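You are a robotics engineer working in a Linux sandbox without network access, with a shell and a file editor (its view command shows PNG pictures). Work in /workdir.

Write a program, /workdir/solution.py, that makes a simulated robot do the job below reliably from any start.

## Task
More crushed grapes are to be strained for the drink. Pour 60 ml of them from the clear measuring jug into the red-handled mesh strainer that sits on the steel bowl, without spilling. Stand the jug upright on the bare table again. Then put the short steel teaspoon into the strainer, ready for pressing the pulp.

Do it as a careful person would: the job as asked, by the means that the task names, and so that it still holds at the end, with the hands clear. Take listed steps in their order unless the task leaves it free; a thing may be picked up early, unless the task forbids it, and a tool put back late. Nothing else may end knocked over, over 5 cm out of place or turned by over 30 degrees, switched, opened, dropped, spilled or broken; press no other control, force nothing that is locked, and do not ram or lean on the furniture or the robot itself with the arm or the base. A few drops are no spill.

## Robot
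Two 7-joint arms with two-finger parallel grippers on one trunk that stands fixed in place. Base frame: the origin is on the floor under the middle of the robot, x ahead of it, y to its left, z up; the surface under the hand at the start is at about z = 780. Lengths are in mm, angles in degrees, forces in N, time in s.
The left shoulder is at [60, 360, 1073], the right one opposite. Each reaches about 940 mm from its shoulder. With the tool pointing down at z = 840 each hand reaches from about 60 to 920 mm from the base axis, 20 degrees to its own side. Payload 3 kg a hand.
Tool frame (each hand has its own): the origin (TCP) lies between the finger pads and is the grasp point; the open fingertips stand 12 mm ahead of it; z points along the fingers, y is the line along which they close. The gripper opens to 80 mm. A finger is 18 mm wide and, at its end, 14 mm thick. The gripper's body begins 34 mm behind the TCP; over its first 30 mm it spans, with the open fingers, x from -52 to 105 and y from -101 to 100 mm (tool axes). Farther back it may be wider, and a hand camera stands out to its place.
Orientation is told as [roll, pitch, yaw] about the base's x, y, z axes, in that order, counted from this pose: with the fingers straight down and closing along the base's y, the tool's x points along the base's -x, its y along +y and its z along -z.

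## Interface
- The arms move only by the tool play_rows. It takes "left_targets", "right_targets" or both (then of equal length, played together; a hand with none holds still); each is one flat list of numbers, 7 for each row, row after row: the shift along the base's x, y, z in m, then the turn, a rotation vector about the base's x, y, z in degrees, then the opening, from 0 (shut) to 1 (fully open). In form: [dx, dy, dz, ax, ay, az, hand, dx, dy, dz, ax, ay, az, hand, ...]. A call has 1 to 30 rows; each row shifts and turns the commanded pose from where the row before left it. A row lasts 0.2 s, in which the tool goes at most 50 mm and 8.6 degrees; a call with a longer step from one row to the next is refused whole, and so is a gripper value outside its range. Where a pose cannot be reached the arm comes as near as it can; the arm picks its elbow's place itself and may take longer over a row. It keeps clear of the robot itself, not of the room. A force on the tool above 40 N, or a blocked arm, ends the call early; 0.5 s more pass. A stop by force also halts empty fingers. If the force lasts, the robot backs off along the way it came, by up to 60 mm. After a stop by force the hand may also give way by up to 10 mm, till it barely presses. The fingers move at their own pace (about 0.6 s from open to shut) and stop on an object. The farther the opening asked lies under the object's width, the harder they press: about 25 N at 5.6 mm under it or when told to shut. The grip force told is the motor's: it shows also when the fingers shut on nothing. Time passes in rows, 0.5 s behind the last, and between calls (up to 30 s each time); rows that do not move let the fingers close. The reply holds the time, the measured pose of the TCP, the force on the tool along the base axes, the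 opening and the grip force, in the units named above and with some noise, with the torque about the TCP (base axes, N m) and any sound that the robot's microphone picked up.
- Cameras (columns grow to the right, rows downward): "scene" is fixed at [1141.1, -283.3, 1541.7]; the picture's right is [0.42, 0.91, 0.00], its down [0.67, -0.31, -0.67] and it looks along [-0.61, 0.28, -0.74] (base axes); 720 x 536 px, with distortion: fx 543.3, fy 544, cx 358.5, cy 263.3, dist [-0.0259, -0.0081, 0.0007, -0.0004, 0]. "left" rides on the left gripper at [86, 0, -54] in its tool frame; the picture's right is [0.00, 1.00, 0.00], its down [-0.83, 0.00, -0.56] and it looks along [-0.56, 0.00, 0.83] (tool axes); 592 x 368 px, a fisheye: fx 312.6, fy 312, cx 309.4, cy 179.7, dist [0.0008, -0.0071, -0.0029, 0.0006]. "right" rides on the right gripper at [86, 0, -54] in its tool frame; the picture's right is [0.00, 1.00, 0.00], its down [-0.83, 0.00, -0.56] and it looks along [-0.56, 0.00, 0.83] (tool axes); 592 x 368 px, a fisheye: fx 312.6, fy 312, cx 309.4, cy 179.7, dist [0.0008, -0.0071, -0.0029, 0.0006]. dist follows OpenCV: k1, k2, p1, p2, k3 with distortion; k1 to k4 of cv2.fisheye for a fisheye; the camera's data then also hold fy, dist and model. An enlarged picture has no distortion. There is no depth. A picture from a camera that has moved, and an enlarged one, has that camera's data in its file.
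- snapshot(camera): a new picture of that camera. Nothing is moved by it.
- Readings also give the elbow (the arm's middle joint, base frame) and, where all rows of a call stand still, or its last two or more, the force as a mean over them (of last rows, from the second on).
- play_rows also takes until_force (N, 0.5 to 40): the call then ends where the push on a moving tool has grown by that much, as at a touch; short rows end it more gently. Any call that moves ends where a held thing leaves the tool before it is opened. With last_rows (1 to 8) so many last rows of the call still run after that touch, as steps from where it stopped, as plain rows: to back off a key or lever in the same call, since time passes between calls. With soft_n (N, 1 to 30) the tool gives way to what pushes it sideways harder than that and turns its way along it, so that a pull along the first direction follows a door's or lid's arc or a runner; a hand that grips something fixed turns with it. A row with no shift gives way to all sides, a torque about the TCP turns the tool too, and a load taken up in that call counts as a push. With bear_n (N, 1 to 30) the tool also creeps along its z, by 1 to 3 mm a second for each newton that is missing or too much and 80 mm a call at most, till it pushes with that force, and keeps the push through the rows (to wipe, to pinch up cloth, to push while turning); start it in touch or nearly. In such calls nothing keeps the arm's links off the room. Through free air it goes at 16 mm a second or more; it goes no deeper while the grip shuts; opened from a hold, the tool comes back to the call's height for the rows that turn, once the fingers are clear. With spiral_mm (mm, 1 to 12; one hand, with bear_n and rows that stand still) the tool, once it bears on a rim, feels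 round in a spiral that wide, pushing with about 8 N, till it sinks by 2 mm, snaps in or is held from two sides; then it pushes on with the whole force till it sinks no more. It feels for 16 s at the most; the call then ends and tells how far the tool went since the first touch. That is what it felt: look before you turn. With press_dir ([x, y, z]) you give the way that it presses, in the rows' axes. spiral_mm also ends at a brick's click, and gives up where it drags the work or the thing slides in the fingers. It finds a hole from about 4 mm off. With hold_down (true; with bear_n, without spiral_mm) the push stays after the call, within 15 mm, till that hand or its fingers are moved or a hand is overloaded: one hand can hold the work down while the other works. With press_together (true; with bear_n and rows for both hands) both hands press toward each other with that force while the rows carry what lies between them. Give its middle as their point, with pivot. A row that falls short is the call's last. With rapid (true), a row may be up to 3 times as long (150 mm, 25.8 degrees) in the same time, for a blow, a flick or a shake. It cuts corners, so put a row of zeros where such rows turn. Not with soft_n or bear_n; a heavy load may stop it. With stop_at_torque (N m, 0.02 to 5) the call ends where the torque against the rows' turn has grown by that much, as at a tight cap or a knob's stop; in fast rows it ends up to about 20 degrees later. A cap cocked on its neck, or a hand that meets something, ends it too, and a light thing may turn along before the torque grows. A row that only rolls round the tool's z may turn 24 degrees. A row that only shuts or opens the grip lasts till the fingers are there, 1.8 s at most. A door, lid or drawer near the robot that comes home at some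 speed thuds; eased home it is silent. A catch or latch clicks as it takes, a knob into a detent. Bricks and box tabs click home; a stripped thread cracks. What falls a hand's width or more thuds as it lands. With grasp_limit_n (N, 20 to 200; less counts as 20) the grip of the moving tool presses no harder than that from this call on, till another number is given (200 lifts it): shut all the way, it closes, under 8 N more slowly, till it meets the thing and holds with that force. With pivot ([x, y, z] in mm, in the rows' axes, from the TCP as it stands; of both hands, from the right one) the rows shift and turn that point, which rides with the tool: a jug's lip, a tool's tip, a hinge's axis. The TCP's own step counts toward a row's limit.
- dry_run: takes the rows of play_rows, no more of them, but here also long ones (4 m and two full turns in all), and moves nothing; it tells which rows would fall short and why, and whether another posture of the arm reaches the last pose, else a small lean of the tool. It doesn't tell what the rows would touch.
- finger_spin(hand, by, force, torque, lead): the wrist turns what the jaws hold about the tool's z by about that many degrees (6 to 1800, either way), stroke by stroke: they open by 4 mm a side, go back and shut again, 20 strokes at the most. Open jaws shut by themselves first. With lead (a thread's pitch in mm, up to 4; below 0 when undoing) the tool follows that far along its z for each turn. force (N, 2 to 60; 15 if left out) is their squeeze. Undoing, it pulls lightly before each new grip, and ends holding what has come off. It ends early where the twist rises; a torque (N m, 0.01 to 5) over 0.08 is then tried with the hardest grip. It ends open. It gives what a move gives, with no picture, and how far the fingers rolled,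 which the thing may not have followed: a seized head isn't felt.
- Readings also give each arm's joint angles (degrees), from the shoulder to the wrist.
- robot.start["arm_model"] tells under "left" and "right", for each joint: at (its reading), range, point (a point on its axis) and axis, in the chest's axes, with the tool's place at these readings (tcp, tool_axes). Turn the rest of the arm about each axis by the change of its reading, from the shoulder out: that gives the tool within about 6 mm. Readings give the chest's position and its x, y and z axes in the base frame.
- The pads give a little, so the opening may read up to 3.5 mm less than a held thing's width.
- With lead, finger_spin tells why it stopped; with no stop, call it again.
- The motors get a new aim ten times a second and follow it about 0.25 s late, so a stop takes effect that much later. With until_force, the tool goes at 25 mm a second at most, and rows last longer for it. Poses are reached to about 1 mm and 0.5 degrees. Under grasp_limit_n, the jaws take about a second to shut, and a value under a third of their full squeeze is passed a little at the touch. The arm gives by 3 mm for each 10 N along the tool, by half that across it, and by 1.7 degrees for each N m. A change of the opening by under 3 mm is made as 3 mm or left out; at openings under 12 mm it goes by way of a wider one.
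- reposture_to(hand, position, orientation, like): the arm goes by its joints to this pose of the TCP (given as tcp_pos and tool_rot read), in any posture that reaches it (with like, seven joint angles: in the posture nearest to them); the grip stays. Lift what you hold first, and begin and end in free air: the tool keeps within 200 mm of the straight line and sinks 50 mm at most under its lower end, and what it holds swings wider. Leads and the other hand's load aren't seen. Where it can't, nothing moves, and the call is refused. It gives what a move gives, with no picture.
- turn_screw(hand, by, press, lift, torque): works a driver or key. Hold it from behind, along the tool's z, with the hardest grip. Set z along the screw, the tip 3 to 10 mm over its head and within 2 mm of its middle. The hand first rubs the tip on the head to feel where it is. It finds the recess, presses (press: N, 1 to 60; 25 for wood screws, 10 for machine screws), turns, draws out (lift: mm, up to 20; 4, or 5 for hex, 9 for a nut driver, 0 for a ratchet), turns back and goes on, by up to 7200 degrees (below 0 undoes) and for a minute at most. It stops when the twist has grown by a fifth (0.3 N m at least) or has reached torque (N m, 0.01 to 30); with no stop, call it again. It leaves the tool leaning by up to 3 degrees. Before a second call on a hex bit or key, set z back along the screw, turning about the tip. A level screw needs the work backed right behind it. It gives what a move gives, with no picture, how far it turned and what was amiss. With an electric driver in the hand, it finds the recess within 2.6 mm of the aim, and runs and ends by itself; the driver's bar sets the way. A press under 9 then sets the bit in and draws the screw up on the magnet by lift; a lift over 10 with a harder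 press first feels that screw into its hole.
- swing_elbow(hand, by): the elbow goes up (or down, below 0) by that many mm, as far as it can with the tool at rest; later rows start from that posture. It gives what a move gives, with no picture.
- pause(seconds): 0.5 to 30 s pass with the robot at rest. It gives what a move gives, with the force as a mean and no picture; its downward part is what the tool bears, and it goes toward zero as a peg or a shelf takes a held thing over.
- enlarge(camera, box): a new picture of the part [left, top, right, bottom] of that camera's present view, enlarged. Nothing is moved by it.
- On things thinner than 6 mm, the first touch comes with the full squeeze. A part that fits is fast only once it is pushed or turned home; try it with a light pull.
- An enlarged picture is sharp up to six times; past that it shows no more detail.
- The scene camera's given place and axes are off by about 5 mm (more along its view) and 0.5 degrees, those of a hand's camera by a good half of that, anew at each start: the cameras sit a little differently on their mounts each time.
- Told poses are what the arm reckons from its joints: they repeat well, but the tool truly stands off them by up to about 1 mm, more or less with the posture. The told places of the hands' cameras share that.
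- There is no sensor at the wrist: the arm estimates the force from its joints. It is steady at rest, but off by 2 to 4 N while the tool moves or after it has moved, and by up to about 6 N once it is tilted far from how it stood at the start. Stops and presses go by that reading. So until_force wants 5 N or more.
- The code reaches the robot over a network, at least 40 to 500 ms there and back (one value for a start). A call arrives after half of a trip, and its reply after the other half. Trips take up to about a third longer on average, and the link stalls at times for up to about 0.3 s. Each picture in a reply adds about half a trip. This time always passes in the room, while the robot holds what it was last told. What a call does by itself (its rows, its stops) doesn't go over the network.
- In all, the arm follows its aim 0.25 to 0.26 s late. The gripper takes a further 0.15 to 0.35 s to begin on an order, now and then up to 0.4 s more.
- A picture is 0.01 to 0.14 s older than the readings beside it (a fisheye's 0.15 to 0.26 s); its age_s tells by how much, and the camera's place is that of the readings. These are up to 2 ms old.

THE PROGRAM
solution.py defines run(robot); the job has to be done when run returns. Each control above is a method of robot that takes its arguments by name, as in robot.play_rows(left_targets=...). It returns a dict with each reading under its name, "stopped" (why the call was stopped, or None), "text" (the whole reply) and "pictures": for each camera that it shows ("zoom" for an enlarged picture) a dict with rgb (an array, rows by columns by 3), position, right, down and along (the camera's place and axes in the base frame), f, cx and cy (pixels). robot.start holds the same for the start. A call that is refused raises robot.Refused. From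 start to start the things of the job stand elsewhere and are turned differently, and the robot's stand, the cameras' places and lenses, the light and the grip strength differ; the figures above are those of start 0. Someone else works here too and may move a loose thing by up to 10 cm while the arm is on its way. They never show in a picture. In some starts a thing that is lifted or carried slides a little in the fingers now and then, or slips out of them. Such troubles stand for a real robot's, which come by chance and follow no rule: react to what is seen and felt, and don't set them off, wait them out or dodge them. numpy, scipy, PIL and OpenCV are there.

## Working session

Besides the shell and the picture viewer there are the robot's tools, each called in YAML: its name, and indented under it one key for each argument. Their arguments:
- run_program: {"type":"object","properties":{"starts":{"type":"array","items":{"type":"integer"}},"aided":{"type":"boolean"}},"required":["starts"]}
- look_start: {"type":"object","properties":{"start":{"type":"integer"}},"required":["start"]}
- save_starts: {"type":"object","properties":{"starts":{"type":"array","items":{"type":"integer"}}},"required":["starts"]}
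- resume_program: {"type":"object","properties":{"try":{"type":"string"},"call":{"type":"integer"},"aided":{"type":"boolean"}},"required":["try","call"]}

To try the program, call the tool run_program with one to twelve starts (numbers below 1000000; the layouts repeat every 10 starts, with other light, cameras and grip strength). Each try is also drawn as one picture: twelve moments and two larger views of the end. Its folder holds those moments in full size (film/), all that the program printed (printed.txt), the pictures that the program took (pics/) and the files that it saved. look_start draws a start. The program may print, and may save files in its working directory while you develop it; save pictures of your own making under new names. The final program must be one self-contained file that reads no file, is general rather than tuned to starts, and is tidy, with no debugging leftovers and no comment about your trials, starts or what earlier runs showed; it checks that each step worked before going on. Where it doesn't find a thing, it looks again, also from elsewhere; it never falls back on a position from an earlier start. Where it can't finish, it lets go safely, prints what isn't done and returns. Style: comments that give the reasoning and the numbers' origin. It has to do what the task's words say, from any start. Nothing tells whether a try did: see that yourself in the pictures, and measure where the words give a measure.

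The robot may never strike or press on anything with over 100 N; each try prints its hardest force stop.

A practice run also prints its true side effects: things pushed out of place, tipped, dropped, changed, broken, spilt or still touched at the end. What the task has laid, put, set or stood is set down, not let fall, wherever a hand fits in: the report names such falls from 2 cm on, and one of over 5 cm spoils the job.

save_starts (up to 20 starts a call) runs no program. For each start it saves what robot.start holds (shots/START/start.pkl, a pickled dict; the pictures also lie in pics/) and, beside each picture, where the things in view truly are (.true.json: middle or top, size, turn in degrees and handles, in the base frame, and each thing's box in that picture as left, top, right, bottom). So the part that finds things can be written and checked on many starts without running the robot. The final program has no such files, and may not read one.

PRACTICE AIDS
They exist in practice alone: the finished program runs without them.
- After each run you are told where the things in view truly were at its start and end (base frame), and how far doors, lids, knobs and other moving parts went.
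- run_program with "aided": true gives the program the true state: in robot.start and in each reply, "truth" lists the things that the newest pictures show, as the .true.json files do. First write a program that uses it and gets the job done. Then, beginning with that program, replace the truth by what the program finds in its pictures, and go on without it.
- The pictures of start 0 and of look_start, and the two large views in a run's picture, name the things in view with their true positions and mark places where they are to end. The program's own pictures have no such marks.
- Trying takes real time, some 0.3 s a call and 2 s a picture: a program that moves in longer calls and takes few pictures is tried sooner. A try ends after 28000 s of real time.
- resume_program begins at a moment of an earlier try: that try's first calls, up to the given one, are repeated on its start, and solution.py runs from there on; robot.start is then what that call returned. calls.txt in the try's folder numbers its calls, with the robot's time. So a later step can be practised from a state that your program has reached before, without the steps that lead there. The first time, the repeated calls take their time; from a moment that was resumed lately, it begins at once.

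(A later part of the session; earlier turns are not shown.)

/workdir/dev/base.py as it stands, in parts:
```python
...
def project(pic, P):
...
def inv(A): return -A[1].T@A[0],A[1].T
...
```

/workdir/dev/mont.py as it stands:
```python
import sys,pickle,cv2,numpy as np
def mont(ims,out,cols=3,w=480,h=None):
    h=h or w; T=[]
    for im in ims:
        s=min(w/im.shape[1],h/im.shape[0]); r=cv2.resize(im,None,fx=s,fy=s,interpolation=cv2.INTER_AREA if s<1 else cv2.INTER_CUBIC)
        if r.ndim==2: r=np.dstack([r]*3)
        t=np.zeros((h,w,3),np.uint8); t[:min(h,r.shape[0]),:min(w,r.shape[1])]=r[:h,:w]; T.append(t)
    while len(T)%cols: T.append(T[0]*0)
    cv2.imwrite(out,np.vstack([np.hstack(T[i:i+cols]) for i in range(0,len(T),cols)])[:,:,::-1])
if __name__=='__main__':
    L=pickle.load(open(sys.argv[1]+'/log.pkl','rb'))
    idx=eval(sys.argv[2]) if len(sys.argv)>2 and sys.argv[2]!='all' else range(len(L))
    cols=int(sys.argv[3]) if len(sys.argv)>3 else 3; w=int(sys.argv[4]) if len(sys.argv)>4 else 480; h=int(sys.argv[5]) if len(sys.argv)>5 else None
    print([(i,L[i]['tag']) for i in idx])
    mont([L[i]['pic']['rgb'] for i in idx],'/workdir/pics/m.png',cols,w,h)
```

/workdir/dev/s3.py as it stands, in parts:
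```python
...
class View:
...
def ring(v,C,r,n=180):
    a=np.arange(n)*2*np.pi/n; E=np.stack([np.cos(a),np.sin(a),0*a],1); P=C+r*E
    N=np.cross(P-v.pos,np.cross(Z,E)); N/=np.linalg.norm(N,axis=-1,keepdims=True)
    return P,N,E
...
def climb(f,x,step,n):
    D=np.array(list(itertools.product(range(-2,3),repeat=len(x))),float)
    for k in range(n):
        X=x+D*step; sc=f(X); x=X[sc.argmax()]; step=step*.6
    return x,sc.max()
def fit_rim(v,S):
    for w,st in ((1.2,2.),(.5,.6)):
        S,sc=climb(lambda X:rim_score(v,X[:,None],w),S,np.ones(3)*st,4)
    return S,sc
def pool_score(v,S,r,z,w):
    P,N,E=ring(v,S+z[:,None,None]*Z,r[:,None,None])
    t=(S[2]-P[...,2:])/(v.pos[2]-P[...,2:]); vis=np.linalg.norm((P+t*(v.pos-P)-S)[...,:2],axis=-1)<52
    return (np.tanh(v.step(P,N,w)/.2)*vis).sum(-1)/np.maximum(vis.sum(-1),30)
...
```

```bash
cd /workdir; ls runs/010_start4 runs/010_start4/pics | head -30; cat > dev/e8.py <<'E'
def run(robot):
    for rows in ([0,0,0,0,0,100,1],[0,0,0,0,0,135,1],[0,0,0,0,0,160,1],[0,0,0,0,0,-200,1],[0,0,0,0,0,-225,1],[0,0,0,0,0,-250,1],[0,0,-.1,0,0,0,1, .5,0,0,0,0,0,1,-.5,0,0,0,0,0,1],[0,-.45,0,0,0,0,1]):
        t=time.time(); r=robot.dry_run(left_targets=rows); print(rows,'%.1f'%(time.time()-t),{k:v for k,v in r.items() if k not in('pictures','truth')})
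    r=robot.snapshot(camera='left'); print({k:v for k,v in r.items() if k not in('pictures','truth')},{k:v for k,v in r['pictures']['left'].items() if k!='rgb'})
    for k in range(3):
        t=time.time();c=time.process_time(); r=robot.enlarge(camera='left',box=[100,100,200,200]); print(time.time()-t,time.process_time()-c,{k:v for k,v in r.items() if k not in('pictures','truth')},{k:v for k,v in r['pictures']['zoom'].items() if k!='rgb'})
E
cat dev/base.py dev/e8.py > solution.py; python3 dev/k1.py 33.75 22 40
```

```text
runs/010_start4:
calls.txt
film
film.png
log.pkl
pics
printed.txt
solution.py

runs/010_start4/pics:
077_zoom.json
077_zoom.png
079_right.json
079_right.png
080_scene.json
080_scene.png
082_zoom.json
082_zoom.png
083_zoom.json
083_zoom.png
085_zoom.json
085_zoom.png
086_zoom.json
086_zoom.png
089_zoom.json
089_zoom.png
090_zoom.json
090_zoom.png
092_zoom.json
092_zoom.png
(array([ 47.99175641,  32.06706643, 131.        ]), array([[ 0.53467336, -0.8298289 ,  0.15971348],
       [-0.75785722, -0.55447394, -0.34381838],
       [ 0.37386739,  0.06279052, -0.92535427]]))
[752.  51. 850.]
  1 1 120:36(j4,0.10) 135:46(j2,0.19) 150:42(j5,0.18) 165:8(j5,0.12) 195:8(j5,0.11) 210:37(j6,0.13) 225:50(j5,0.29) 240:57(j2,0.35) 255:48(j2,0.32)
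  1 -1 120:22(j7,0.10) 135:5(j2,0.18) 210:22(j7,0.21) 225:29(j7,0.29) 240:39(j2,0.29) 255:43(j2,0.30)
  -1 1 60:49(j2,0.33) 75:56(j2,0.33) 90:52(j5,0.25) 105:31(j5,0.16) 120:2(j5,0.09)
  -1 -1 60:12(j7,0.34) 75:4(j7,0.36) 105:1(j6,0.12) 150:15(j5,0.12) 165:42(j5,0.22) 180:45(j2,0.17) 195:31(j4,0.06)
[852.   1. 850.]
  1 1 195:15(j7,0.00) 210:38(j2,0.14) 225:41(j2,0.19) 240:34(j2,0.19)
  1 -1 210:22(j7,0.14) 225:38(j7,0.19) 240:33(j2,0.19)
  -1 1 75:36(j2,0.20) 90:41(j2,0.18) 105:36(j2,0.12)
  -1 -1 
```

run_program:
  starts: [4]
  aided: true

```text
start 4: the program ran to its end; ended at 2 s after 12 calls; force stops 0; side effects: none; picture: runs/011_start4/film.png
truly, at the start (base frame, mm): measuring jug middle [466.0, 187.0, 852.0], turned -101.0 degrees; mesh strainer middle [743.0, 71.0, 830.0], turned -112.0 degrees; dark wooden table top [820.0, 50.0, 780.0], turned -90.0 degrees; teaspoon middle [462.0, -296.0, 784.0], turned 176.0 degrees; ice cube middle [653.0, -317.0, 792.0], turned 148.0 degrees; ice cube middle [664.0, -289.0, 792.0], turned -104.0 degrees; ice cube middle [690.0, -267.0, 792.0], turned 102.0 degrees; ice cube middle [666.0, -352.0, 792.0], turned 147.0 degrees; ice dish middle [695.0, -315.0, 798.0], turned -90.0 degrees; ice cube middle [695.0, -328.0, 792.0], turned 132.0 degrees; ice cube middle [706.0, -296.0, 792.0], turned 146.0 degrees; ice cube middle [701.0, -361.0, 792.0], turned -140.0 degrees; black grape middle [674.0, 390.0, 791.0], turned -83.0 degrees; ice cube middle [740.0, -301.0, 792.0], turned 3.0 degrees; ice cube middle [733.0, -340.0, 792.0], turned -3.0 degrees; black grape middle [706.0, 385.0, 791.0], turned 39.0 degrees
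truly, at the end (base frame, mm): measuring jug middle [466.0, 187.0, 852.0], turned -101.0 degrees; mesh strainer middle [743.0, 71.0, 830.0], turned -112.0 degrees; dark wooden table top [820.0, 50.0, 780.0], turned -90.0 degrees; teaspoon middle [462.0, -296.0, 784.0], turned 176.0 degrees; ice cube middle [653.0, -317.0, 792.0], turned 148.0 degrees; ice cube middle [664.0, -289.0, 792.0], turned -104.0 degrees; ice cube middle [690.0, -267.0, 792.0], turned 102.0 degrees; ice cube middle [666.0, -352.0, 792.0], turned 147.0 degrees; ice dish middle [695.0, -315.0, 798.0], turned -90.0 degrees; ice cube middle [695.0, -328.0, 792.0], turned 132.0 degrees; ice cube middle [706.0, -296.0, 792.0], turned 146.0 degrees; ice cube middle [701.0, -361.0, 792.0], turned -140.0 degrees; black grape middle [674.0, 390.0, 791.0], turned -83.0 degrees; ice cube middle [740.0, -301.0, 792.0], turned 3.0 degrees; ice cube middle [733.0, -340.0, 792.0], turned -3.0 degrees; black grape middle [706.0, 385.0, 791.0], turned 39.0 degrees
, 0, 0, 1] 0.4 {'stopped': None, 'text': 'left hand would fall short: row 2, 3 (row 2: the arm is stretched; short by 243.0 mm and 0.0 degrees; another posture of the arm reaches the last pose)', 'left hand would fall short': 'row 2, 3 (row 2: the arm is stretched; short by 243.0 mm and 0.0 degrees; another posture of the arm reaches the last pose)'}
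[0, -0.45, 0, 0, 0, 0, 1] 0.4 {'stopped': None, 'text': 'left hand would fall short: row 1 (row 1: the arm would meet the other arm; short by 50.0 mm and 0.0 degrees; no clear posture reaches the last pose from here; it does with the tool turned by [-30.0, 0.0, 0.0] degrees about the base axes)', 'left hand would fall short': 'row 1 (row 1: the arm would meet the other arm; short by 50.0 mm and 0.0 degrees; no clear posture reaches the last pose from here; it does with the tool turned by [-30.0, 0.0, 0.0] degrees about the base axes)'}
{'stopped': None, 'text': 'taken', 'taken': ''} {'position': array([ 491.2,  248.8, 1210.9]), 'right': array([-3.e-04,  1.e+00,  5.e-04]), 'down': array([ 0.8272, -0.    ,  0.5619]), 'along': array([ 5.619e-01,  5.000e-04, -8.272e-01]), 'f': 312.6, 'cx': 309.4, 'cy': 179.7, 'fy': 312.0, 'dist': array([ 0.0008, -0.0071, -0.0029,  0.0006]), 'model': 'fisheye', 'age_s': 0.189}
1.070976972579956 0.012471915 {'stopped': None, 'text': '4.20 times; it has an f, cx and cy of its own', '4.20 times; it has an f, cx and cy of its own': ''} {'position': array([ 491.2,  248.8, 1210.9]), 'right': array([-3.e-04,  1.e+00,  5.e-04]), 'down': array([ 0.8272, -0.    ,  0.5619]), 'along': array([ 5.619e-01,  5.000e-04, -8.272e-01]), 'f': 1312.0, 'cx': 1071.3, 'cy': 449.4, 'age_s': 0.196}
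0.9373035430908203 0.01243285500000002 {'stopped': None, 'text': '4.20 times; it has an f, cx and cy of its own', '4.20 times; it has an f, cx and cy of its own': ''} {'position': array([ 491.2,  248.8, 1210.9]), 'right': array([-3.e-04,  1.e+00,  5.e-04]), 'down': array([ 0.8272, -0.    ,  0.5619]), 'along': array([ 5.619e-01,  5.000e-04, -8.272e-01]), 'f': 1312.0, 'cx': 1071.3, 'cy': 449.4, 'age_s': 0.194}
0.9798688888549805 0.012236305999999975 {'stopped': None, 'text': '4.20 times; it has an f, cx and cy of its own', '4.20 times; it has an f, cx and cy of its own': ''} {'position': array([ 491.2,  248.8, 1210.9]), 'right': array([-3.e-04,  1.e+00,  5.e-04]), 'down': array([ 0.8272, -0.    ,  0.5619]), 'along': array([ 5.619e-01,  5.000e-04, -8.272e-01]), 'f': 1312.0, 'cx': 1071.3, 'cy': 449.4, 'age_s': 0.201}
```

```bash
cd /workdir; head -7 runs/011_start4/printed.txt | cut -c1-420; cat runs/011_start4/calls.txt | cut -c1-150; python3 - <<'E'
import pickle,numpy as np
for i in range(20):
    d=pickle.load(open(f'shots/{i}/start.pkl','rb'))
    print(i,d['left_tcp_pos'],d['left_tool_rot'],d['right_tcp_pos'],d['right_tool_rot'],d['pictures']['scene']['position'],round(d['pictures']['scene']['f']),round(d['pictures']['left']['f']),d['pictures']['left']['rgb'].shape,d['pictures']['left'].get('model'),d['chest position'])
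print(d['arm_model']['left']); print(d.keys())
E
```

```text
[0, 0, 0, 0, 0, 100, 1] 0.3 {'stopped': None, 'text': 'every row is in reach', 'every row is in reach': ''}
[0, 0, 0, 0, 0, 135, 1] 0.2 {'stopped': None, 'text': 'every row is in reach', 'every row is in reach': ''}
[0, 0, 0, 0, 0, 160, 1] 0.4 {'stopped': None, 'text': 'every row is in reach', 'every row is in reach': ''}
[0, 0, 0, 0, 0, -200, 1] 0.2 {'stopped': None, 'text': 'every row is in reach', 'every row is in reach': ''}
[0, 0, 0, 0, 0, -225, 1] 0.2 {'stopped': None, 'text': 'every row is in reach', 'every row is in reach': ''}
[0, 0, 0, 0, 0, -250, 1] 0.2 {'stopped': None, 'text': 'every row is in reach', 'every row is in reach': ''}
[0, 0, -0.1, 0, 0, 0, 1, 0.5, 0, 0, 0, 0, 0, 1, -0.5, 0, 0, 0, 0, 0, 1] 0.4 {'stopped': None, 'text': 'left hand would fall short: row 2, 3 (row 2: the arm is stretched; short by 243.0 mm and 0.0 degrees; another posture of the arm reaches the last pose)', 'left hand would fall short': 'row 2, 3 (row 2: the arm is stretched; short by 243.0 mm and 0.0 degrees; another posture of the arm reaches the last pose)'}
1 0.1 s dry_run
2 0.2 s dry_run
3 0.4 s dry_run
4 0.6 s dry_run
5 0.7 s dry_run
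6 0.9 s dry_run
7 1.0 s dry_run
8 1.2 s dry_run
9 1.3 s snapshot
10 1.6 s enlarge
11 1.8 s enlarge
12 2.0 s enlarge
0 [569.4, 266.2, 1112.2] [-0.1, 0.0, 0.0] [510.2, -214.8, 1185.9] [0.0, 0.0, 0.0] [1141.1 -283.3 1541.7] 543 313 (368, 592, 3) fisheye [-0.1, 0.0, 1073.0]
1 [488.0, 282.7, 1151.4] [0.0, 0.0, 0.0] [547.2, -127.0, 1168.2] [0.0, 0.0, 0.0] [1360.2   -5.7 1486.8] 634 313 (368, 592, 3) fisheye [-0.1, -0.1, 1073.0]
2 [592.0, 309.9, 1115.2] [-0.1, 0.0, 0.1] [521.0, -229.3, 1096.9] [0.0, 0.0, 0.0] [1124.   188.  1622.8] 553 313 (368, 592, 3) fisheye [-0.1, 0.0, 1073.1]
3 [548.4, 359.1, 1183.6] [0.0, -0.1, -0.1] [640.7, -144.4, 1141.0] [0.0, 0.0, 0.0] [1129.7   -9.8 1629.5] 538 313 (368, 592, 3) fisheye [-0.0, -0.0, 1073.1]
4 [577.1, 249.1, 1156.5] [0.0, 0.0, 0.0] [488.6, -249.1, 1109.9] [0.0, 0.0, 0.0] [1183.5   25.1 1606. ] 580 313 (368, 592, 3) fisheye [-0.1, 0.0, 1073.0]
5 [484.7, 219.3, 1174.7] [0.0, 0.1, -0.1] [538.0, -173.8, 1146.9] [0.0, 0.0, 0.0] [1143.4 -513.3 1843.5] 709 313 (368, 592, 3) fisheye [0.0, -0.0, 1073.1]
6 [487.9, 257.6, 1186.7] [0.0, 0.0, 0.0] [474.0, -213.5, 1089.8] [0.0, 0.1, 0.0] [1133.4 -345.4 1906.7] 709 313 (368, 592, 3) fisheye [-0.1, 0.0, 1072.9]
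7 [582.4, 334.2, 1146.6] [0.0, -0.1, 0.0] [619.1, -190.1, 1169.9] [0.0, 0.0, 0.0] [1295.8 -446.2 1850.9] 709 313 (368, 592, 3) fisheye [0.1, -0.0, 1072.9]
8 [447.8, 265.4, 1178.8] [0.0, -0.1, 0.0] [334.4, -30.0, 1113.4] [0.0, 0.0, -0.1] [1006.1  501.3 1679.2] 702 313 (368, 592, 3) fisheye [-0.0, -0.1, 1072.9]
9 [566.1, 320.6, 1160.3] [0.0, 0.0, -0.1] [602.9, -159.2, 1177.7] [0.0, -0.1, 0.0] [ 882.6  587.1 1680.6] 669 313 (368, 592, 3) fisheye [0.1, 0.1, 1073.0]
10 [526.2, 179.7, 1096.6] [0.0, 0.0, 0.0] [495.0, -201.2, 1138.1] [0.0, 0.0, 0.0] [ 826.9  602.4 1451.8] 682 313 (368, 592, 3) fisheye [-0.1, 0.1, 1073.0]
11 [497.8, 309.0, 1151.9] [0.0, 0.0, 0.0] [591.9, -149.2, 1104.5] [0.0, 0.0, 0.0] [1201.2  504.6 1566.9] 683 313 (368, 592, 3) fisheye [-0.1, -0.1, 1072.9]
12 [563.9, 256.7, 1137.9] [0.0, 0.1, -0.1] [597.2, -286.5, 1155.9] [0.0, 0.1, -0.1] [1068.8 -206.6 1683.7] 557 313 (368, 592, 3) fisheye [0.0, -0.1, 1073.0]
13 [434.0, 350.2, 1135.4] [0.0, 0.0, 0.0] [641.0, -137.4, 1121.9] [0.0, 0.0, 0.0] [1165.6 -488.3 1815.1] 709 313 (368, 592, 3) fisheye [-0.0, 0.0, 1073.0]
14 [499.5, 199.1, 1176.4] [-0.1, 0.0, 0.1] [554.5, -171.4, 1112.3] [0.0, 0.0, 0.0] [1253.8   82.9 1516.7] 626 313 (368, 592, 3) fisheye [-0.1, -0.2, 1073.1]
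15 [624.6, 270.5, 1089.9] [0.0, 0.0, -0.1] [628.9, -219.3, 1125.7] [0.0, 0.0, 0.0] [1110.  -551.8 1840. ] 709 313 (368, 592, 3) fisheye [0.1, 0.1, 1072.8]
16 [549.0, 300.9, 1170.8] [0.0, 0.0, 0.0] [609.4, -218.9, 1166.4] [0.0, 0.0, 0.0] [ 169.4 -601.  1418.7] 588 313 (368, 592, 3) fisheye [-0.0, -0.1, 1072.9]
17 [523.2, 312.5, 1116.8] [-0.1, -0.1, 0.1] [535.2, -154.8, 1095.1] [0.0, -0.1, 0.0] [1035.2  322.2 1728.5] 618 313 (368, 592, 3) fisheye [0.2, -0.0, 1073.0]
18 [525.4, 352.0, 1130.7] [0.0, -0.1, 0.0] [641.5, -83.1, 1114.4] [0.0, 0.0, 0.0] [1026.7  638.8 1553.8] 661 313 (368, 592, 3) fisheye [-0.0, -0.1, 1072.8]
19 [526.6, 270.5, 1107.0] [0.0, 0.0, 0.0] [543.6, -255.7, 1128.1] [0.0, 0.0, 0.0] [ 877.7  712.1 1566.5] 651 313 (368, 592, 3) fisheye [0.0, -0.0, 1073.0]
{'at': [5.65, -14.01, 4.88, 128.65, 1.31, 65.34, 9.86], 'range': [[-164.0, 164.0], [-99.0, 99.0], [-164.0, 164.0], [6.0, 174.0], [-164.0, 164.0], [-33.0, 179.0], [-209.0, 119.0]], 'point': [[60.0, 360.0, 0.0], [60.0, 360.0, 0.0], [-16.1, 367.5, 306.6], [62.6, 352.7, 326.5], [440.0, 285.3, 241.0], [440.0, 285.3, 241.0], [526.6, 270.3, 134.0]], 'axis': [[0.0, 0.0, -1.0], [0.0984, 0.9951, 0.0], [0.2408, -0.0238, -0.9703], [0.1803, 0.9834, 0.0206], [-0.8952, 0.1554, 0.4177], [0.1709, 0.9853, -0.0001], [0.0006, 0.0, 1.0]], 'slides': [False, False, False, False, False, False, False], 'tcp': [526.5, 270.3, 34.0], 'tool_axes': [[-1.0, -0.0003, 0.0006], [-0.0003, 1.0, 0.0], [-0.0006, 0.0, -1.0]]}
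dict_keys(['stopped', 'text', 'time', 'left_tcp_pos', 'left_tool_rot', 'left_ft_force', 'left_ft_torque', 'left_gripper_width', 'left_gripper_force', 'left_joint angles', 'left_elbow', 'right_tcp_pos', 'right_tool_rot', 'right_ft_force', 'right_ft_torque', 'right_gripper_width', 'right_gripper_force', 'right_joint angles', 'right_elbow', 'chest position', 'chest axes', 'pictures', 'arm_model'])
```

```bash
cd /workdir; python3 dev/mont.py runs/010_start4 "[2,4,8,20,60,72]" 3 520 520
```

```text
[(2, '90'), (4, '91.0'), (8, '91.0'), (20, '93.0'), (60, 'back'), (72, 'str')]
```

View /workdir/pics/m.png

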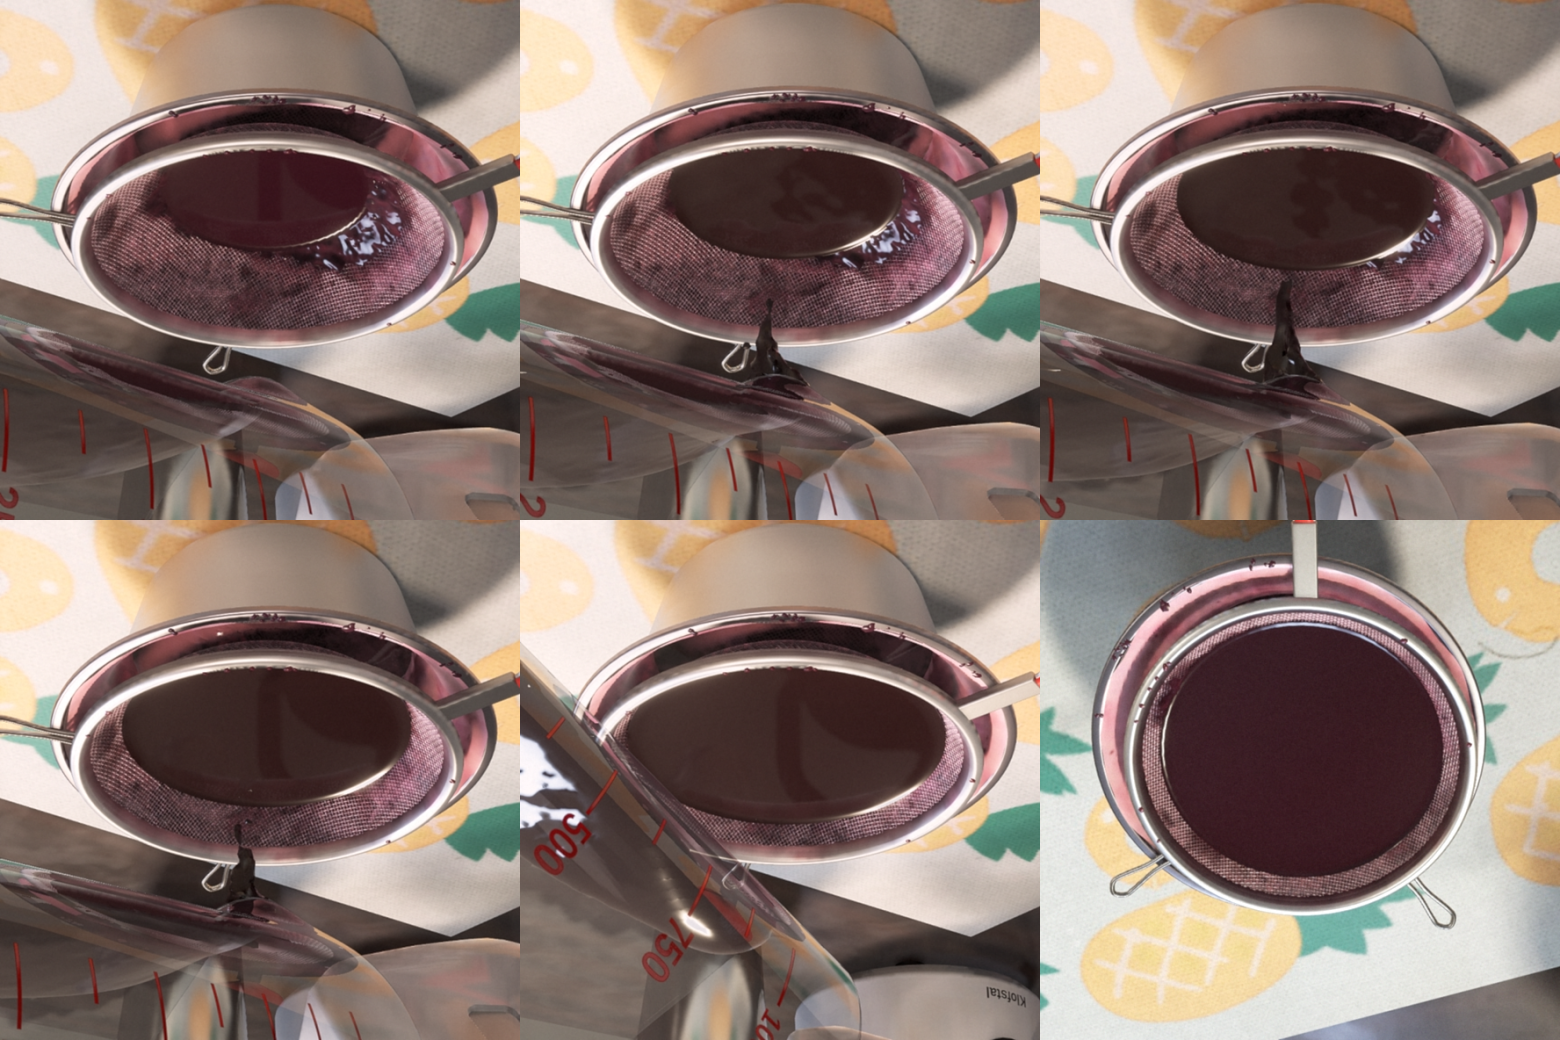

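```bash
cd /workdir; cat > dev/s4.py <<'E'
import sys; sys.path.insert(0,'/workdir/dev')
from s3 import *
L=pickle.load(open('runs/010_start4/log.pkl','rb')); S0=np.array([800.5,51,848.5]); ims=[]
for i in [66,67,72,74]:
    v=View(L[i]['pic']); S,sc=fit_rim(v,S0+([5,-3,0] if i%2 else 0))
    r,z=np.meshgrid(np.arange(30,55,.5),np.arange(-34,-4,.5)); r=r.ravel(); z=z.ravel()
    k=pool_score(v,S,r,z,.7).argmax()
    x,ps=climb(lambda X:pool_score(v,S,X[:,0],X[:,1],.5),np.array([r[k],z[k]]),np.ones(2)*.25,3)
    print(i,L[i]['tag'],v.pos,S.round(1),'%.2f'%sc,x.round(2),'%.2f'%ps)
    im=cv2.resize(v.pic['rgb'],None,fx=2,fy=2,interpolation=cv2.INTER_CUBIC)
    P,N,E=ring(v,S,58.5,60); inner=np.maximum(2,3*(N*E).sum(-1)+3.8*N[...,2])[...,None]
    for Q,c in ((P+2*N,(0,255,0)),(P-inner*N,(0,255,255)),(ring(v,S+Z*x[1],x[0],60)[0],(255,255,0))):
        for u in project(v.pic,Q): cv2.circle(im,tuple(np.round(u*2+.5).astype(int)),2,c,-1)
    u=(project(v.pic,S)*2).astype(int); h=int(2*70*v.pic['f']/np.linalg.norm(S-v.pos))
    ims.append(im[max(0,u[1]-h):u[1]+h,max(0,u[0]-h):u[0]+h])
mont(ims,'pics/m.png',2,760)
E
python3 dev/s4.py
```

```text
66 wait [ 571.2 -109.2 1014.2] [801.1  50.5 843.2] 1.01 [50.75 -8.15] 0.53
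67 t [1183.5   25.1 1606. ] [808.1  44.  849. ] 0.90 [ 54.15 -10.24] 0.37
72 str [ 680.8  100.6 1106.5] [799.7  49.6 844.4] 0.99 [52.74 -7.98] 0.65
74 str [ 718.6  262.3 1032.5] [804.1  49.7 842.8] 1.07 [53.8  -9.05] 0.69
```

View /workdir/pics/m.png

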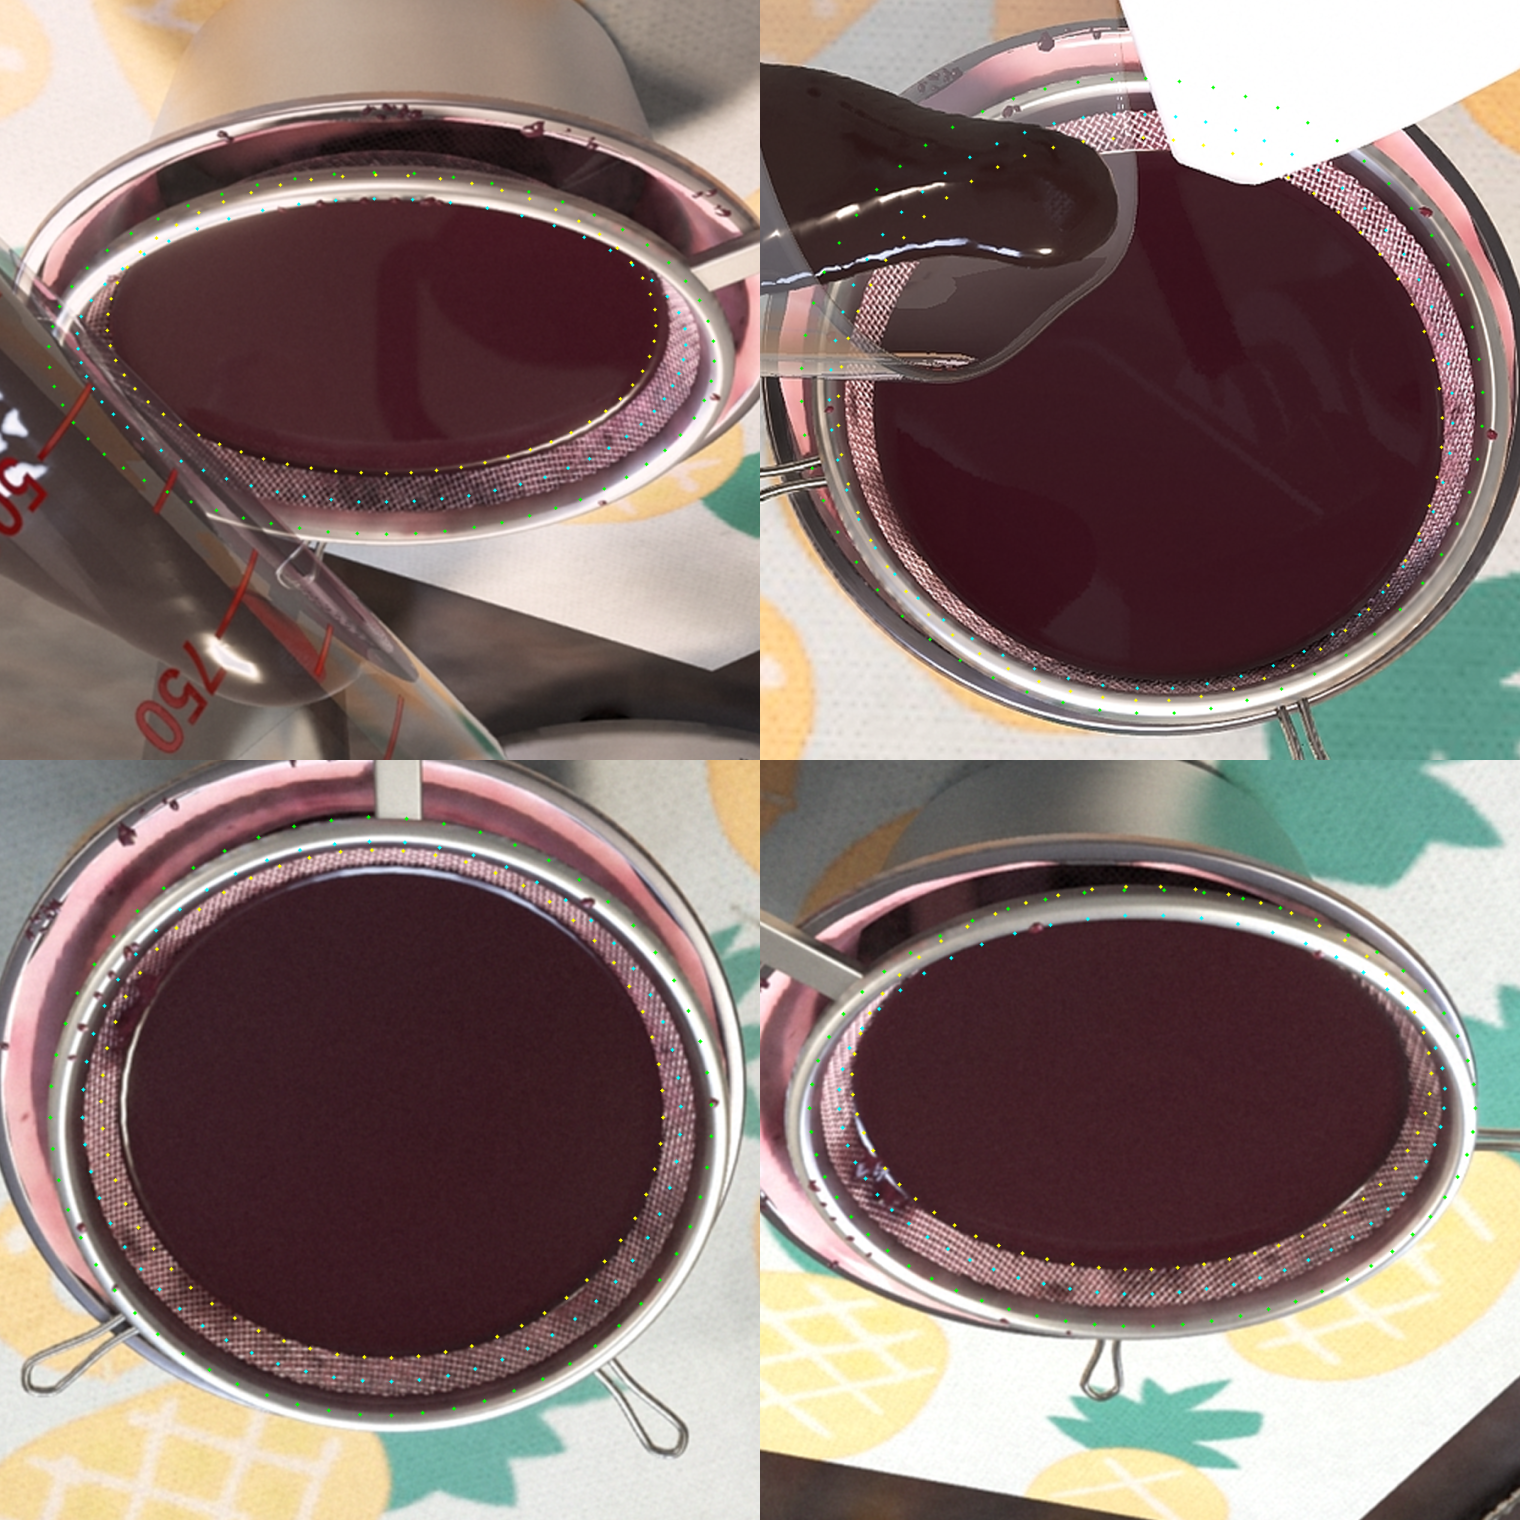

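```bash
mkdir -p /workdir/src; cd /workdir/src; cat > a_head.py <<'E'
"""Pour 60 ml of crushed grapes from the jug into the strainer, stand the jug
on the bare table and lay the teaspoon into the strainer.

Things are found by fitting their outlines to the pictures. One hand pours
while the camera of the other reads the level of the pulp in the strainer.
Lengths are in mm, angles in degrees; a pose is a 4 x 4 matrix.
"""
import itertools
import time

import cv2
import numpy as np
from numpy.linalg import inv, norm
from scipy.spatial.transform import Rotation

AMOUNT = 60.0      # ml, from the task
TABLE = 780.0      # height of the table, from the robot's description
UP = np.array([0.0, 0.0, 1.0])
DOWN = np.diag([-1.0, 1.0, -1.0, 1.0])   # the tool at roll = pitch = yaw = 0


class Setback(Exception):
    """A step did not work; the text tells what was seen or felt."""


# ------------------------------------------------------------------ poses

def shift(x=0.0, y=0.0, z=0.0):
    """A translation; arrays give a stack of poses."""
    offset = np.stack(np.broadcast_arrays(x, y, z), -1)
    pose = np.tile(np.eye(4), offset.shape[:-1] + (1, 1))
    pose[..., :3, 3] = offset
    return pose


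def turn(axis, degrees):
    """A rotation about 'x', 'y' or 'z'; an array gives a stack of poses."""
    angle = np.radians(degrees)
    i, j = {'x': (1, 2), 'y': (2, 0), 'z': (0, 1)}[axis]
    pose = np.tile(np.eye(4), np.shape(angle) + (1, 1))
    pose[..., i, i] = pose[..., j, j] = np.cos(angle)
    pose[..., j, i], pose[..., i, j] = np.sin(angle), -np.sin(angle)
    return pose


def compose(position, rotation):
    pose = shift(*position)
    pose[:3, :3] = rotation.as_matrix()
    return pose


def origin(pose):
    return pose[..., :3, 3]


def carry(pose, points):
    """Points (n, 3) of a thing's own frame, in the frame that holds the pose(s)."""
    return points @ np.swapaxes(pose[..., :3, :3], -1, -2) + pose[..., None, :3, 3]


def unit(vectors):
    return vectors / np.maximum(norm(vectors, axis=-1, keepdims=True), 1e-9)


def bearing(vector):
    return np.degrees(np.arctan2(vector[1], vector[0]))


def wrap(degrees):
    return (degrees + 180) % 360 - 180


def polar(radius, degrees, height=0.0):
    angle = np.radians(degrees)
    return np.stack(np.broadcast_arrays(radius * np.cos(angle), radius * np.sin(angle), height), -1)


def difference(a, b):
    """The shift and the rotation vector (base axes) that lead from pose a to pose b."""
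    return origin(b) - origin(a), Rotation.from_matrix(b[:3, :3] @ a[:3, :3].T).as_rotvec(degrees=True)


def line(a, b, mm, degrees, yaw=0.0):
    """Poses from a to b in even steps; on the way the tool swings by yaw about the vertical."""
    move, rest = origin(b) - origin(a), difference(a, turn('z', -yaw) @ b)[1]
    count = max(1, int(np.ceil(max(norm(move) / mm, (norm(rest) + abs(yaw)) / degrees))))
    first = Rotation.from_matrix(a[:3, :3])
    return [compose(origin(a) + t * move, Rotation.from_rotvec(t * yaw * UP, degrees=True)
                    * Rotation.from_rotvec(t * rest, degrees=True) * first)
            for t in np.arange(1, count + 1) / count]


E
cat > b_arm.py <<'E'
# ------------------------------------------------------------------- arms

# Step per row (mm, degrees); the robot allows 50 and 8.6.
BRISK, LADEN, GENTLE, FEELING = (40, 8), (22, 7), (10, 3), (1.5, 1)
# The hand camera in the tool frame: it looks 34.3 degrees across the fingers.
HAND_CAMERA = shift(86, 0, -54) @ turn('y', -34.3)


def viewpoint(target, distance, heading, elevation):
    """The tool pose from which the hand camera looks down at the target along heading."""
    return (shift(*target) @ turn('z', heading) @ turn('y', elevation - 90) @ DOWN
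            @ shift(z=-distance) @ inv(HAND_CAMERA))


class Arm:
    """One arm with its gripper. Its kinematic model serves to choose between grasps and ways."""

    def __init__(self, robot, name, readings):
        self.robot, self.name, self.readings = robot, name, readings
        self.side = 1 if name == 'left' else -1
        self.opening = self.width
        model = robot.start['arm_model'][name]
        chest = compose(robot.start['chest position'], Rotation.from_matrix(robot.start['chest axes']).inv())
        self.zero = np.radians(model['at'])
        self.low, self.high = np.radians(model['range']).T
        self.points = carry(chest, np.array(model['point']))
        self.axes = unit(np.array(model['axis'])) @ chest[:3, :3].T
        self.tool = chest @ compose(model['tcp'], Rotation.from_matrix(model['tool_axes']).inv())
        self.shoulder = self.points[0]
        # High over the table and out to its own side, where it is not in the other arm's way.
        self.rest = shift(*self.shoulder + [340, 60 * self.side, 90]) @ DOWN

    @property
    def pose(self):
        angles = Rotation.from_euler('xyz', self.readings[self.name + '_tool_rot'], degrees=True)
        return compose(self.readings[self.name + '_tcp_pos'], angles) @ DOWN

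    @property
    def width(self):
        return self.readings[self.name + '_gripper_width']

    def _forward(self, joints):
        """The tool's pose and Jacobian; 400 mm, about a link's length, count as one radian."""
        chain, axes, points = np.eye(4), [], []
        turns = Rotation.from_rotvec(self.axes * (joints - self.zero)[:, None]).as_matrix()
        for axis, point, rotation in zip(self.axes, self.points, turns):
            axes.append(chain[:3, :3] @ axis)
            points.append(chain[:3, :3] @ point + origin(chain))
            chain[:3, :3] = chain[:3, :3] @ rotation
            chain[:3, 3] = points[-1] - chain[:3, :3] @ point
        tool = chain @ self.tool
        return tool, np.hstack([np.cross(axes, origin(tool) - points) / 400, axes]).T

    def _follow(self, joints, path):
        """Damped least squares along a path: the least room left to a joint limit, and the last posture."""
        room = 180.0
        for goal in path:
            for k in range(8):
                tool, jacobian = self._forward(joints)
                move, rotation = difference(tool, goal)
                solve = jacobian.T @ inv(jacobian @ jacobian.T + 1e-3 * np.eye(6))
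                # The spare joint backs away from the limits, as the robot's own choice of elbow does.
                ease = -0.3 * (k < 4) * ((2 * joints - self.low - self.high) / (self.high - self.low)) ** 5
                step = ease + solve @ (np.r_[move / 400, np.radians(rotation)] - jacobian @ ease)
                joints = np.clip(joints + np.clip(step, -0.3, 0.3), self.low, self.high)
            if norm(move) > 2 or norm(rotation) > 1:
                return -1.0, joints
            room = min(room, np.degrees(np.minimum(joints - self.low, self.high - joints).min()))
        return room, joints

    def plan(self, goals):
        """The room to the joint limits (below 0: out of reach) on the way through the goals, and that way.

        The wrist turns less than a full circle, so the long way round is tried where the short one is tight.
        """
        joints = np.radians(self.readings[self.name + '_joint angles'])
        room, path = 180.0, [self.pose]
        for goal in goals:
            change = goal[:3, :3] @ path[-1][:3, :3].T
            short = np.degrees(np.arctan2(change[1, 0] - change[0, 1], change[0, 0] + change[1, 1]))
            ways = []
            for yaw in (short, short - np.copysign(360, short)):
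                leg = line(path[-1], goal, 80, 20, yaw)
                ways.append((*self._follow(joints, leg), leg))
                if ways[0][0] > 10 or abs(short) < 10:
                    break
            leg_room, joints, leg = max(ways, key=lambda way: way[0])
            room, path = min(room, leg_room), path + leg
        return room, path[1:]

    def play(self, path, speed, **options):
        """Run through the poses and return why that was stopped, if it was.

        The rows start from the measured pose, which also makes up for any sag under a load.
        """
        poses = [self.pose]
        for goal in path:
            poses += line(poses[-1], goal, *speed)
        steps = [difference(a, b) for a, b in zip(poses, poses[1:])]
        rows = np.array([[*move / 1000, *rotation, self.opening / 80] for move, rotation in steps])
        for part in np.array_split(rows, -(-len(rows) // 30)):
            reply = self.robot.play_rows(**{self.name + '_targets': part.ravel().tolist()}, **options)
            self.readings.update(reply)
            if reply['stopped']:
                return reply['stopped']
        return None

    def move(self, *goals, speed=BRISK):
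        """Go through the goals, and make sure that the hand is at the last one."""
        stopped = self.play(self.plan(goals)[1], speed)
        move, rotation = difference(self.pose, goals[-1])
        if stopped or norm(move) > 6 or norm(rotation) > 3:
            raise Setback(f'the {self.name} hand did not get to its place ({stopped or "out of reach"})')

    def feel(self, goal):
        """Creep toward the goal; true if something was met. 6 N is just above the force reading's error."""
        return self.play([goal], FEELING, until_force=6) is not None

    def grip(self, opening):
        """Open or shut, and wait 1.4 s: the fingers take up to 0.75 s to begin and 0.6 s to travel."""
        self.opening = opening
        self.play([self.pose] * 5, GENTLE)


E
cat > /workdir/dev/k2.py <<'E'
import pickle,time
exec(open('/workdir/src/a_head.py').read()+open('/workdir/src/b_arm.py').read())
class R: start=pickle.load(open('/workdir/shots/4/start.pkl','rb'))
rd=dict(R.start); arms=[Arm(R,n,rd) for n in ('left','right')]
def jug_grasp(s,lean=22,z=124): return turn('z',-33.75*s)@shift(58.6-(145-z)*.063,0,z)@turn('y',3.6)@turn('z',90*s)@DOWN@turn('y',-lean)
def pour(S,az,t):
    h=max(32,22+75/np.tan(np.radians(t+3.6))-11/np.sin(np.radians(t))) if t>35 else 140
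    return shift(*S)@turn('z',az+180)@shift(8,0,h)@turn('y',-t)@shift(71,0,-143)
if __name__=='__main__':
  a=arms[0]; G=jug_grasp(1)
  for S in ([752,51,849],[852,1,849],[852,101,849],[902,1,849],[802,-100,849]):
    S=np.array(S,float); b=bearing(S-a.shoulder)
    print(S,round(b),[(o,round(a.plan([pour(S,b+o,t)@G for t in (30,60,90,110)])[0])) for o in (80,90,100,110,120,130)])
  for P in ((386,79),(516,4),(398,407),(510,398),(300,350),(560,-90),(480,540)):
    t=time.time(); out=[]
    for yaw in range(-20,130,10):
        g=shift(*P,780)@turn('z',yaw)@G
        out.append(round(a.plan([g@shift(z=-150),g,shift(z=95)@g,pour(np.array([802,51,849]),80,30)@G])[0]))
    print(P,out,round(time.time()-t,1))
  for a in arms:
   for S in ([752,51,849],[802,51,849],[852,1,849],[852,101,849],[902,1,849]):
    S=np.array(S,float); b=bearing(a.shoulder-S); out=[]
    for lean in (10,20,30,40):
        Gs=shift(28,0,1)@DOWN@turn('y',lean)@shift(9,0,-12); o2=[]
        for o in (0,20,40,60):
            g=shift(*S)@turn('z',b+o)@shift(58,0,8)@turn('y',-15)@shift(-18,0,-5)@Gs
            o2.append(round(a.plan([shift(z=80)@g,g])[0]))
        out.append((lean,o2))
    print(a.name,S,out)
E
cd /workdir; python3 dev/k2.py
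```

```text
[752.  51. 849.] -24 [(80, 33), (90, 37), (100, 35), (110, 26), (120, -1), (130, -1)]
[852.   1. 849.] -24 [(80, -1), (90, 7), (100, 18), (110, 17), (120, 9), (130, -1)]
[852. 101. 849.] -18 [(80, 8), (90, 23), (100, 24), (110, 21), (120, 4), (130, -1)]
[902.   1. 849.] -23 [(80, -1), (90, -1), (100, -1), (110, -1), (120, -1), (130, -1)]
[ 802. -100.  849.] -32 [(80, -1), (90, -1), (100, 17), (110, 16), (120, 7), (130, -1)]
(386, 79) [3, -1, -1, -1, -1, -1, -1, -1, 5, 11, 18, 25, 31, 34, 31] 0.5
(516, 4) [16, 11, 5, 0, -1, -1, -1, 6, 12, 19, 25, 32, 38, 44, 50] 0.6
(398, 407) [4, 8, 12, 15, 17, 10, 3, -1, -1, -1, -1, -1, 3, 9, 16] 0.5
(510, 398) [24, 28, 24, 18, 12, 6, 1, -1, -1, -1, -1, -1, 1, 7, 13] 0.4
(300, 350) [-1, -1, -1, -1, 2, 4, 6, 8, 10, 10, 2, 1, 1, 10, 9] 0.5
(560, -90) [21, 16, 10, -1, -1, -1, -1, -1, -1, -1, -1, -1, -1, 41, 56] 0.4
(480, 540) [17, 22, 26, 30, 24, 18, 13, 7, 2, -1, -1, -1, -1, -1, 0] 0.4
left [752.  51. 849.] [(10, [38, 53, 52, 50]), (20, [40, 58, 57, 53]), (30, [43, 62, 60, 55]), (40, [47, 54, 61, 56])]
left [802.  51. 849.] [(10, [38, 43, 42, 38]), (20, [40, 50, 48, 43]), (30, [44, 54, 52, 46]), (40, [50, 57, 54, 48])]
left [852.   1. 849.] [(10, [-1, -1, -1, -1]), (20, [33, 32, -1, -1]), (30, [40, 41, 36, -1]), (40, [44, 45, 41, 22])]
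left [852. 101. 849.] [(10, [34, 34, 21, -1]), (20, [39, 44, 41, 33]), (30, [43, 49, 46, 38]), (40, [49, 52, 49, 41])]
left [902.   1. 849.] [(10, [-1, -1, -1, -1]), (20, [-1, -1, -1, -1]), (30, [26, -1, -1, -1]), (40, [34, 34, 20, -1])]
right [752.  51. 849.] [(10, [37, 18, 0, 2]), (20, [40, 20, 1, 7]), (30, [44, 21, 2, 14]), (40, [44, 24, 7, 22])]
right [802.  51. 849.] [(10, [-1, -1, -1, -1]), (20, [39, 18, -1, -1]), (30, [43, 20, 0, 11]), (40, [45, 23, 4, 18])]
right [852.   1. 849.] [(10, [-1, -1, -1, -1]), (20, [33, 15, -1, -1]), (30, [41, 19, -1, -1]), (40, [44, 21, 4, 13])]
right [852. 101. 849.] [(10, [-1, -1, -1, -1]), (20, [-1, -1, -1, -1]), (30, [25, -1, -1, -1]), (40, [33, 18, -1, -1])]
right [902.   1. 849.] [(10, [-1, -1, -1, -1]), (20, [-1, -1, -1, -1]), (30, [26, -1, -1, -1]), (40, [34, 17, -1, -1])]
```

```bash
cd /workdir; cat > dev/e9.py <<'E'
def jug_grasp(s,lean=22,z=124): return turn('z',-33.75*s)@shift(58.6-(145-z)*.063,0,z)@turn('y',3.6)@turn('z',90*s)@DOWN@turn('y',-lean)
def run(robot):
    rd=dict(robot.start); a,o=[Arm(robot,n,rd) for n in ('left','right')]
    o.move(o.rest); a.move(a.rest)
    for P,yaws in (((386,79),range(-40,50,10)),((386,79),range(80,-10,-10)),((510,398),range(20,110,10)),((510,398),range(120,30,-10))):
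        for yaw in yaws:
            g=shift(*P,850)@turn('z',yaw)@jug_grasp(1)
            path=a.plan([g])[1] if yaw==yaws[0] else [g]
            m,r=difference(a.pose,g); d=robot.dry_run(left_targets=[*map(float,m/1000),*map(float,r),1])['text'][:14]
            st=a.play(path,BRISK); m,r=difference(a.pose,g)
            print(yaw,d,st,round(norm(m)),round(norm(r)),np.round(rd['left_joint angles']).astype(int).tolist(),round(rd['time']))
        a.play(a.plan([a.rest])[1],BRISK); print(rd['left_joint angles'])
E
cat src/a_head.py src/b_arm.py dev/e9.py > solution.py
```

```text
(no output)
```

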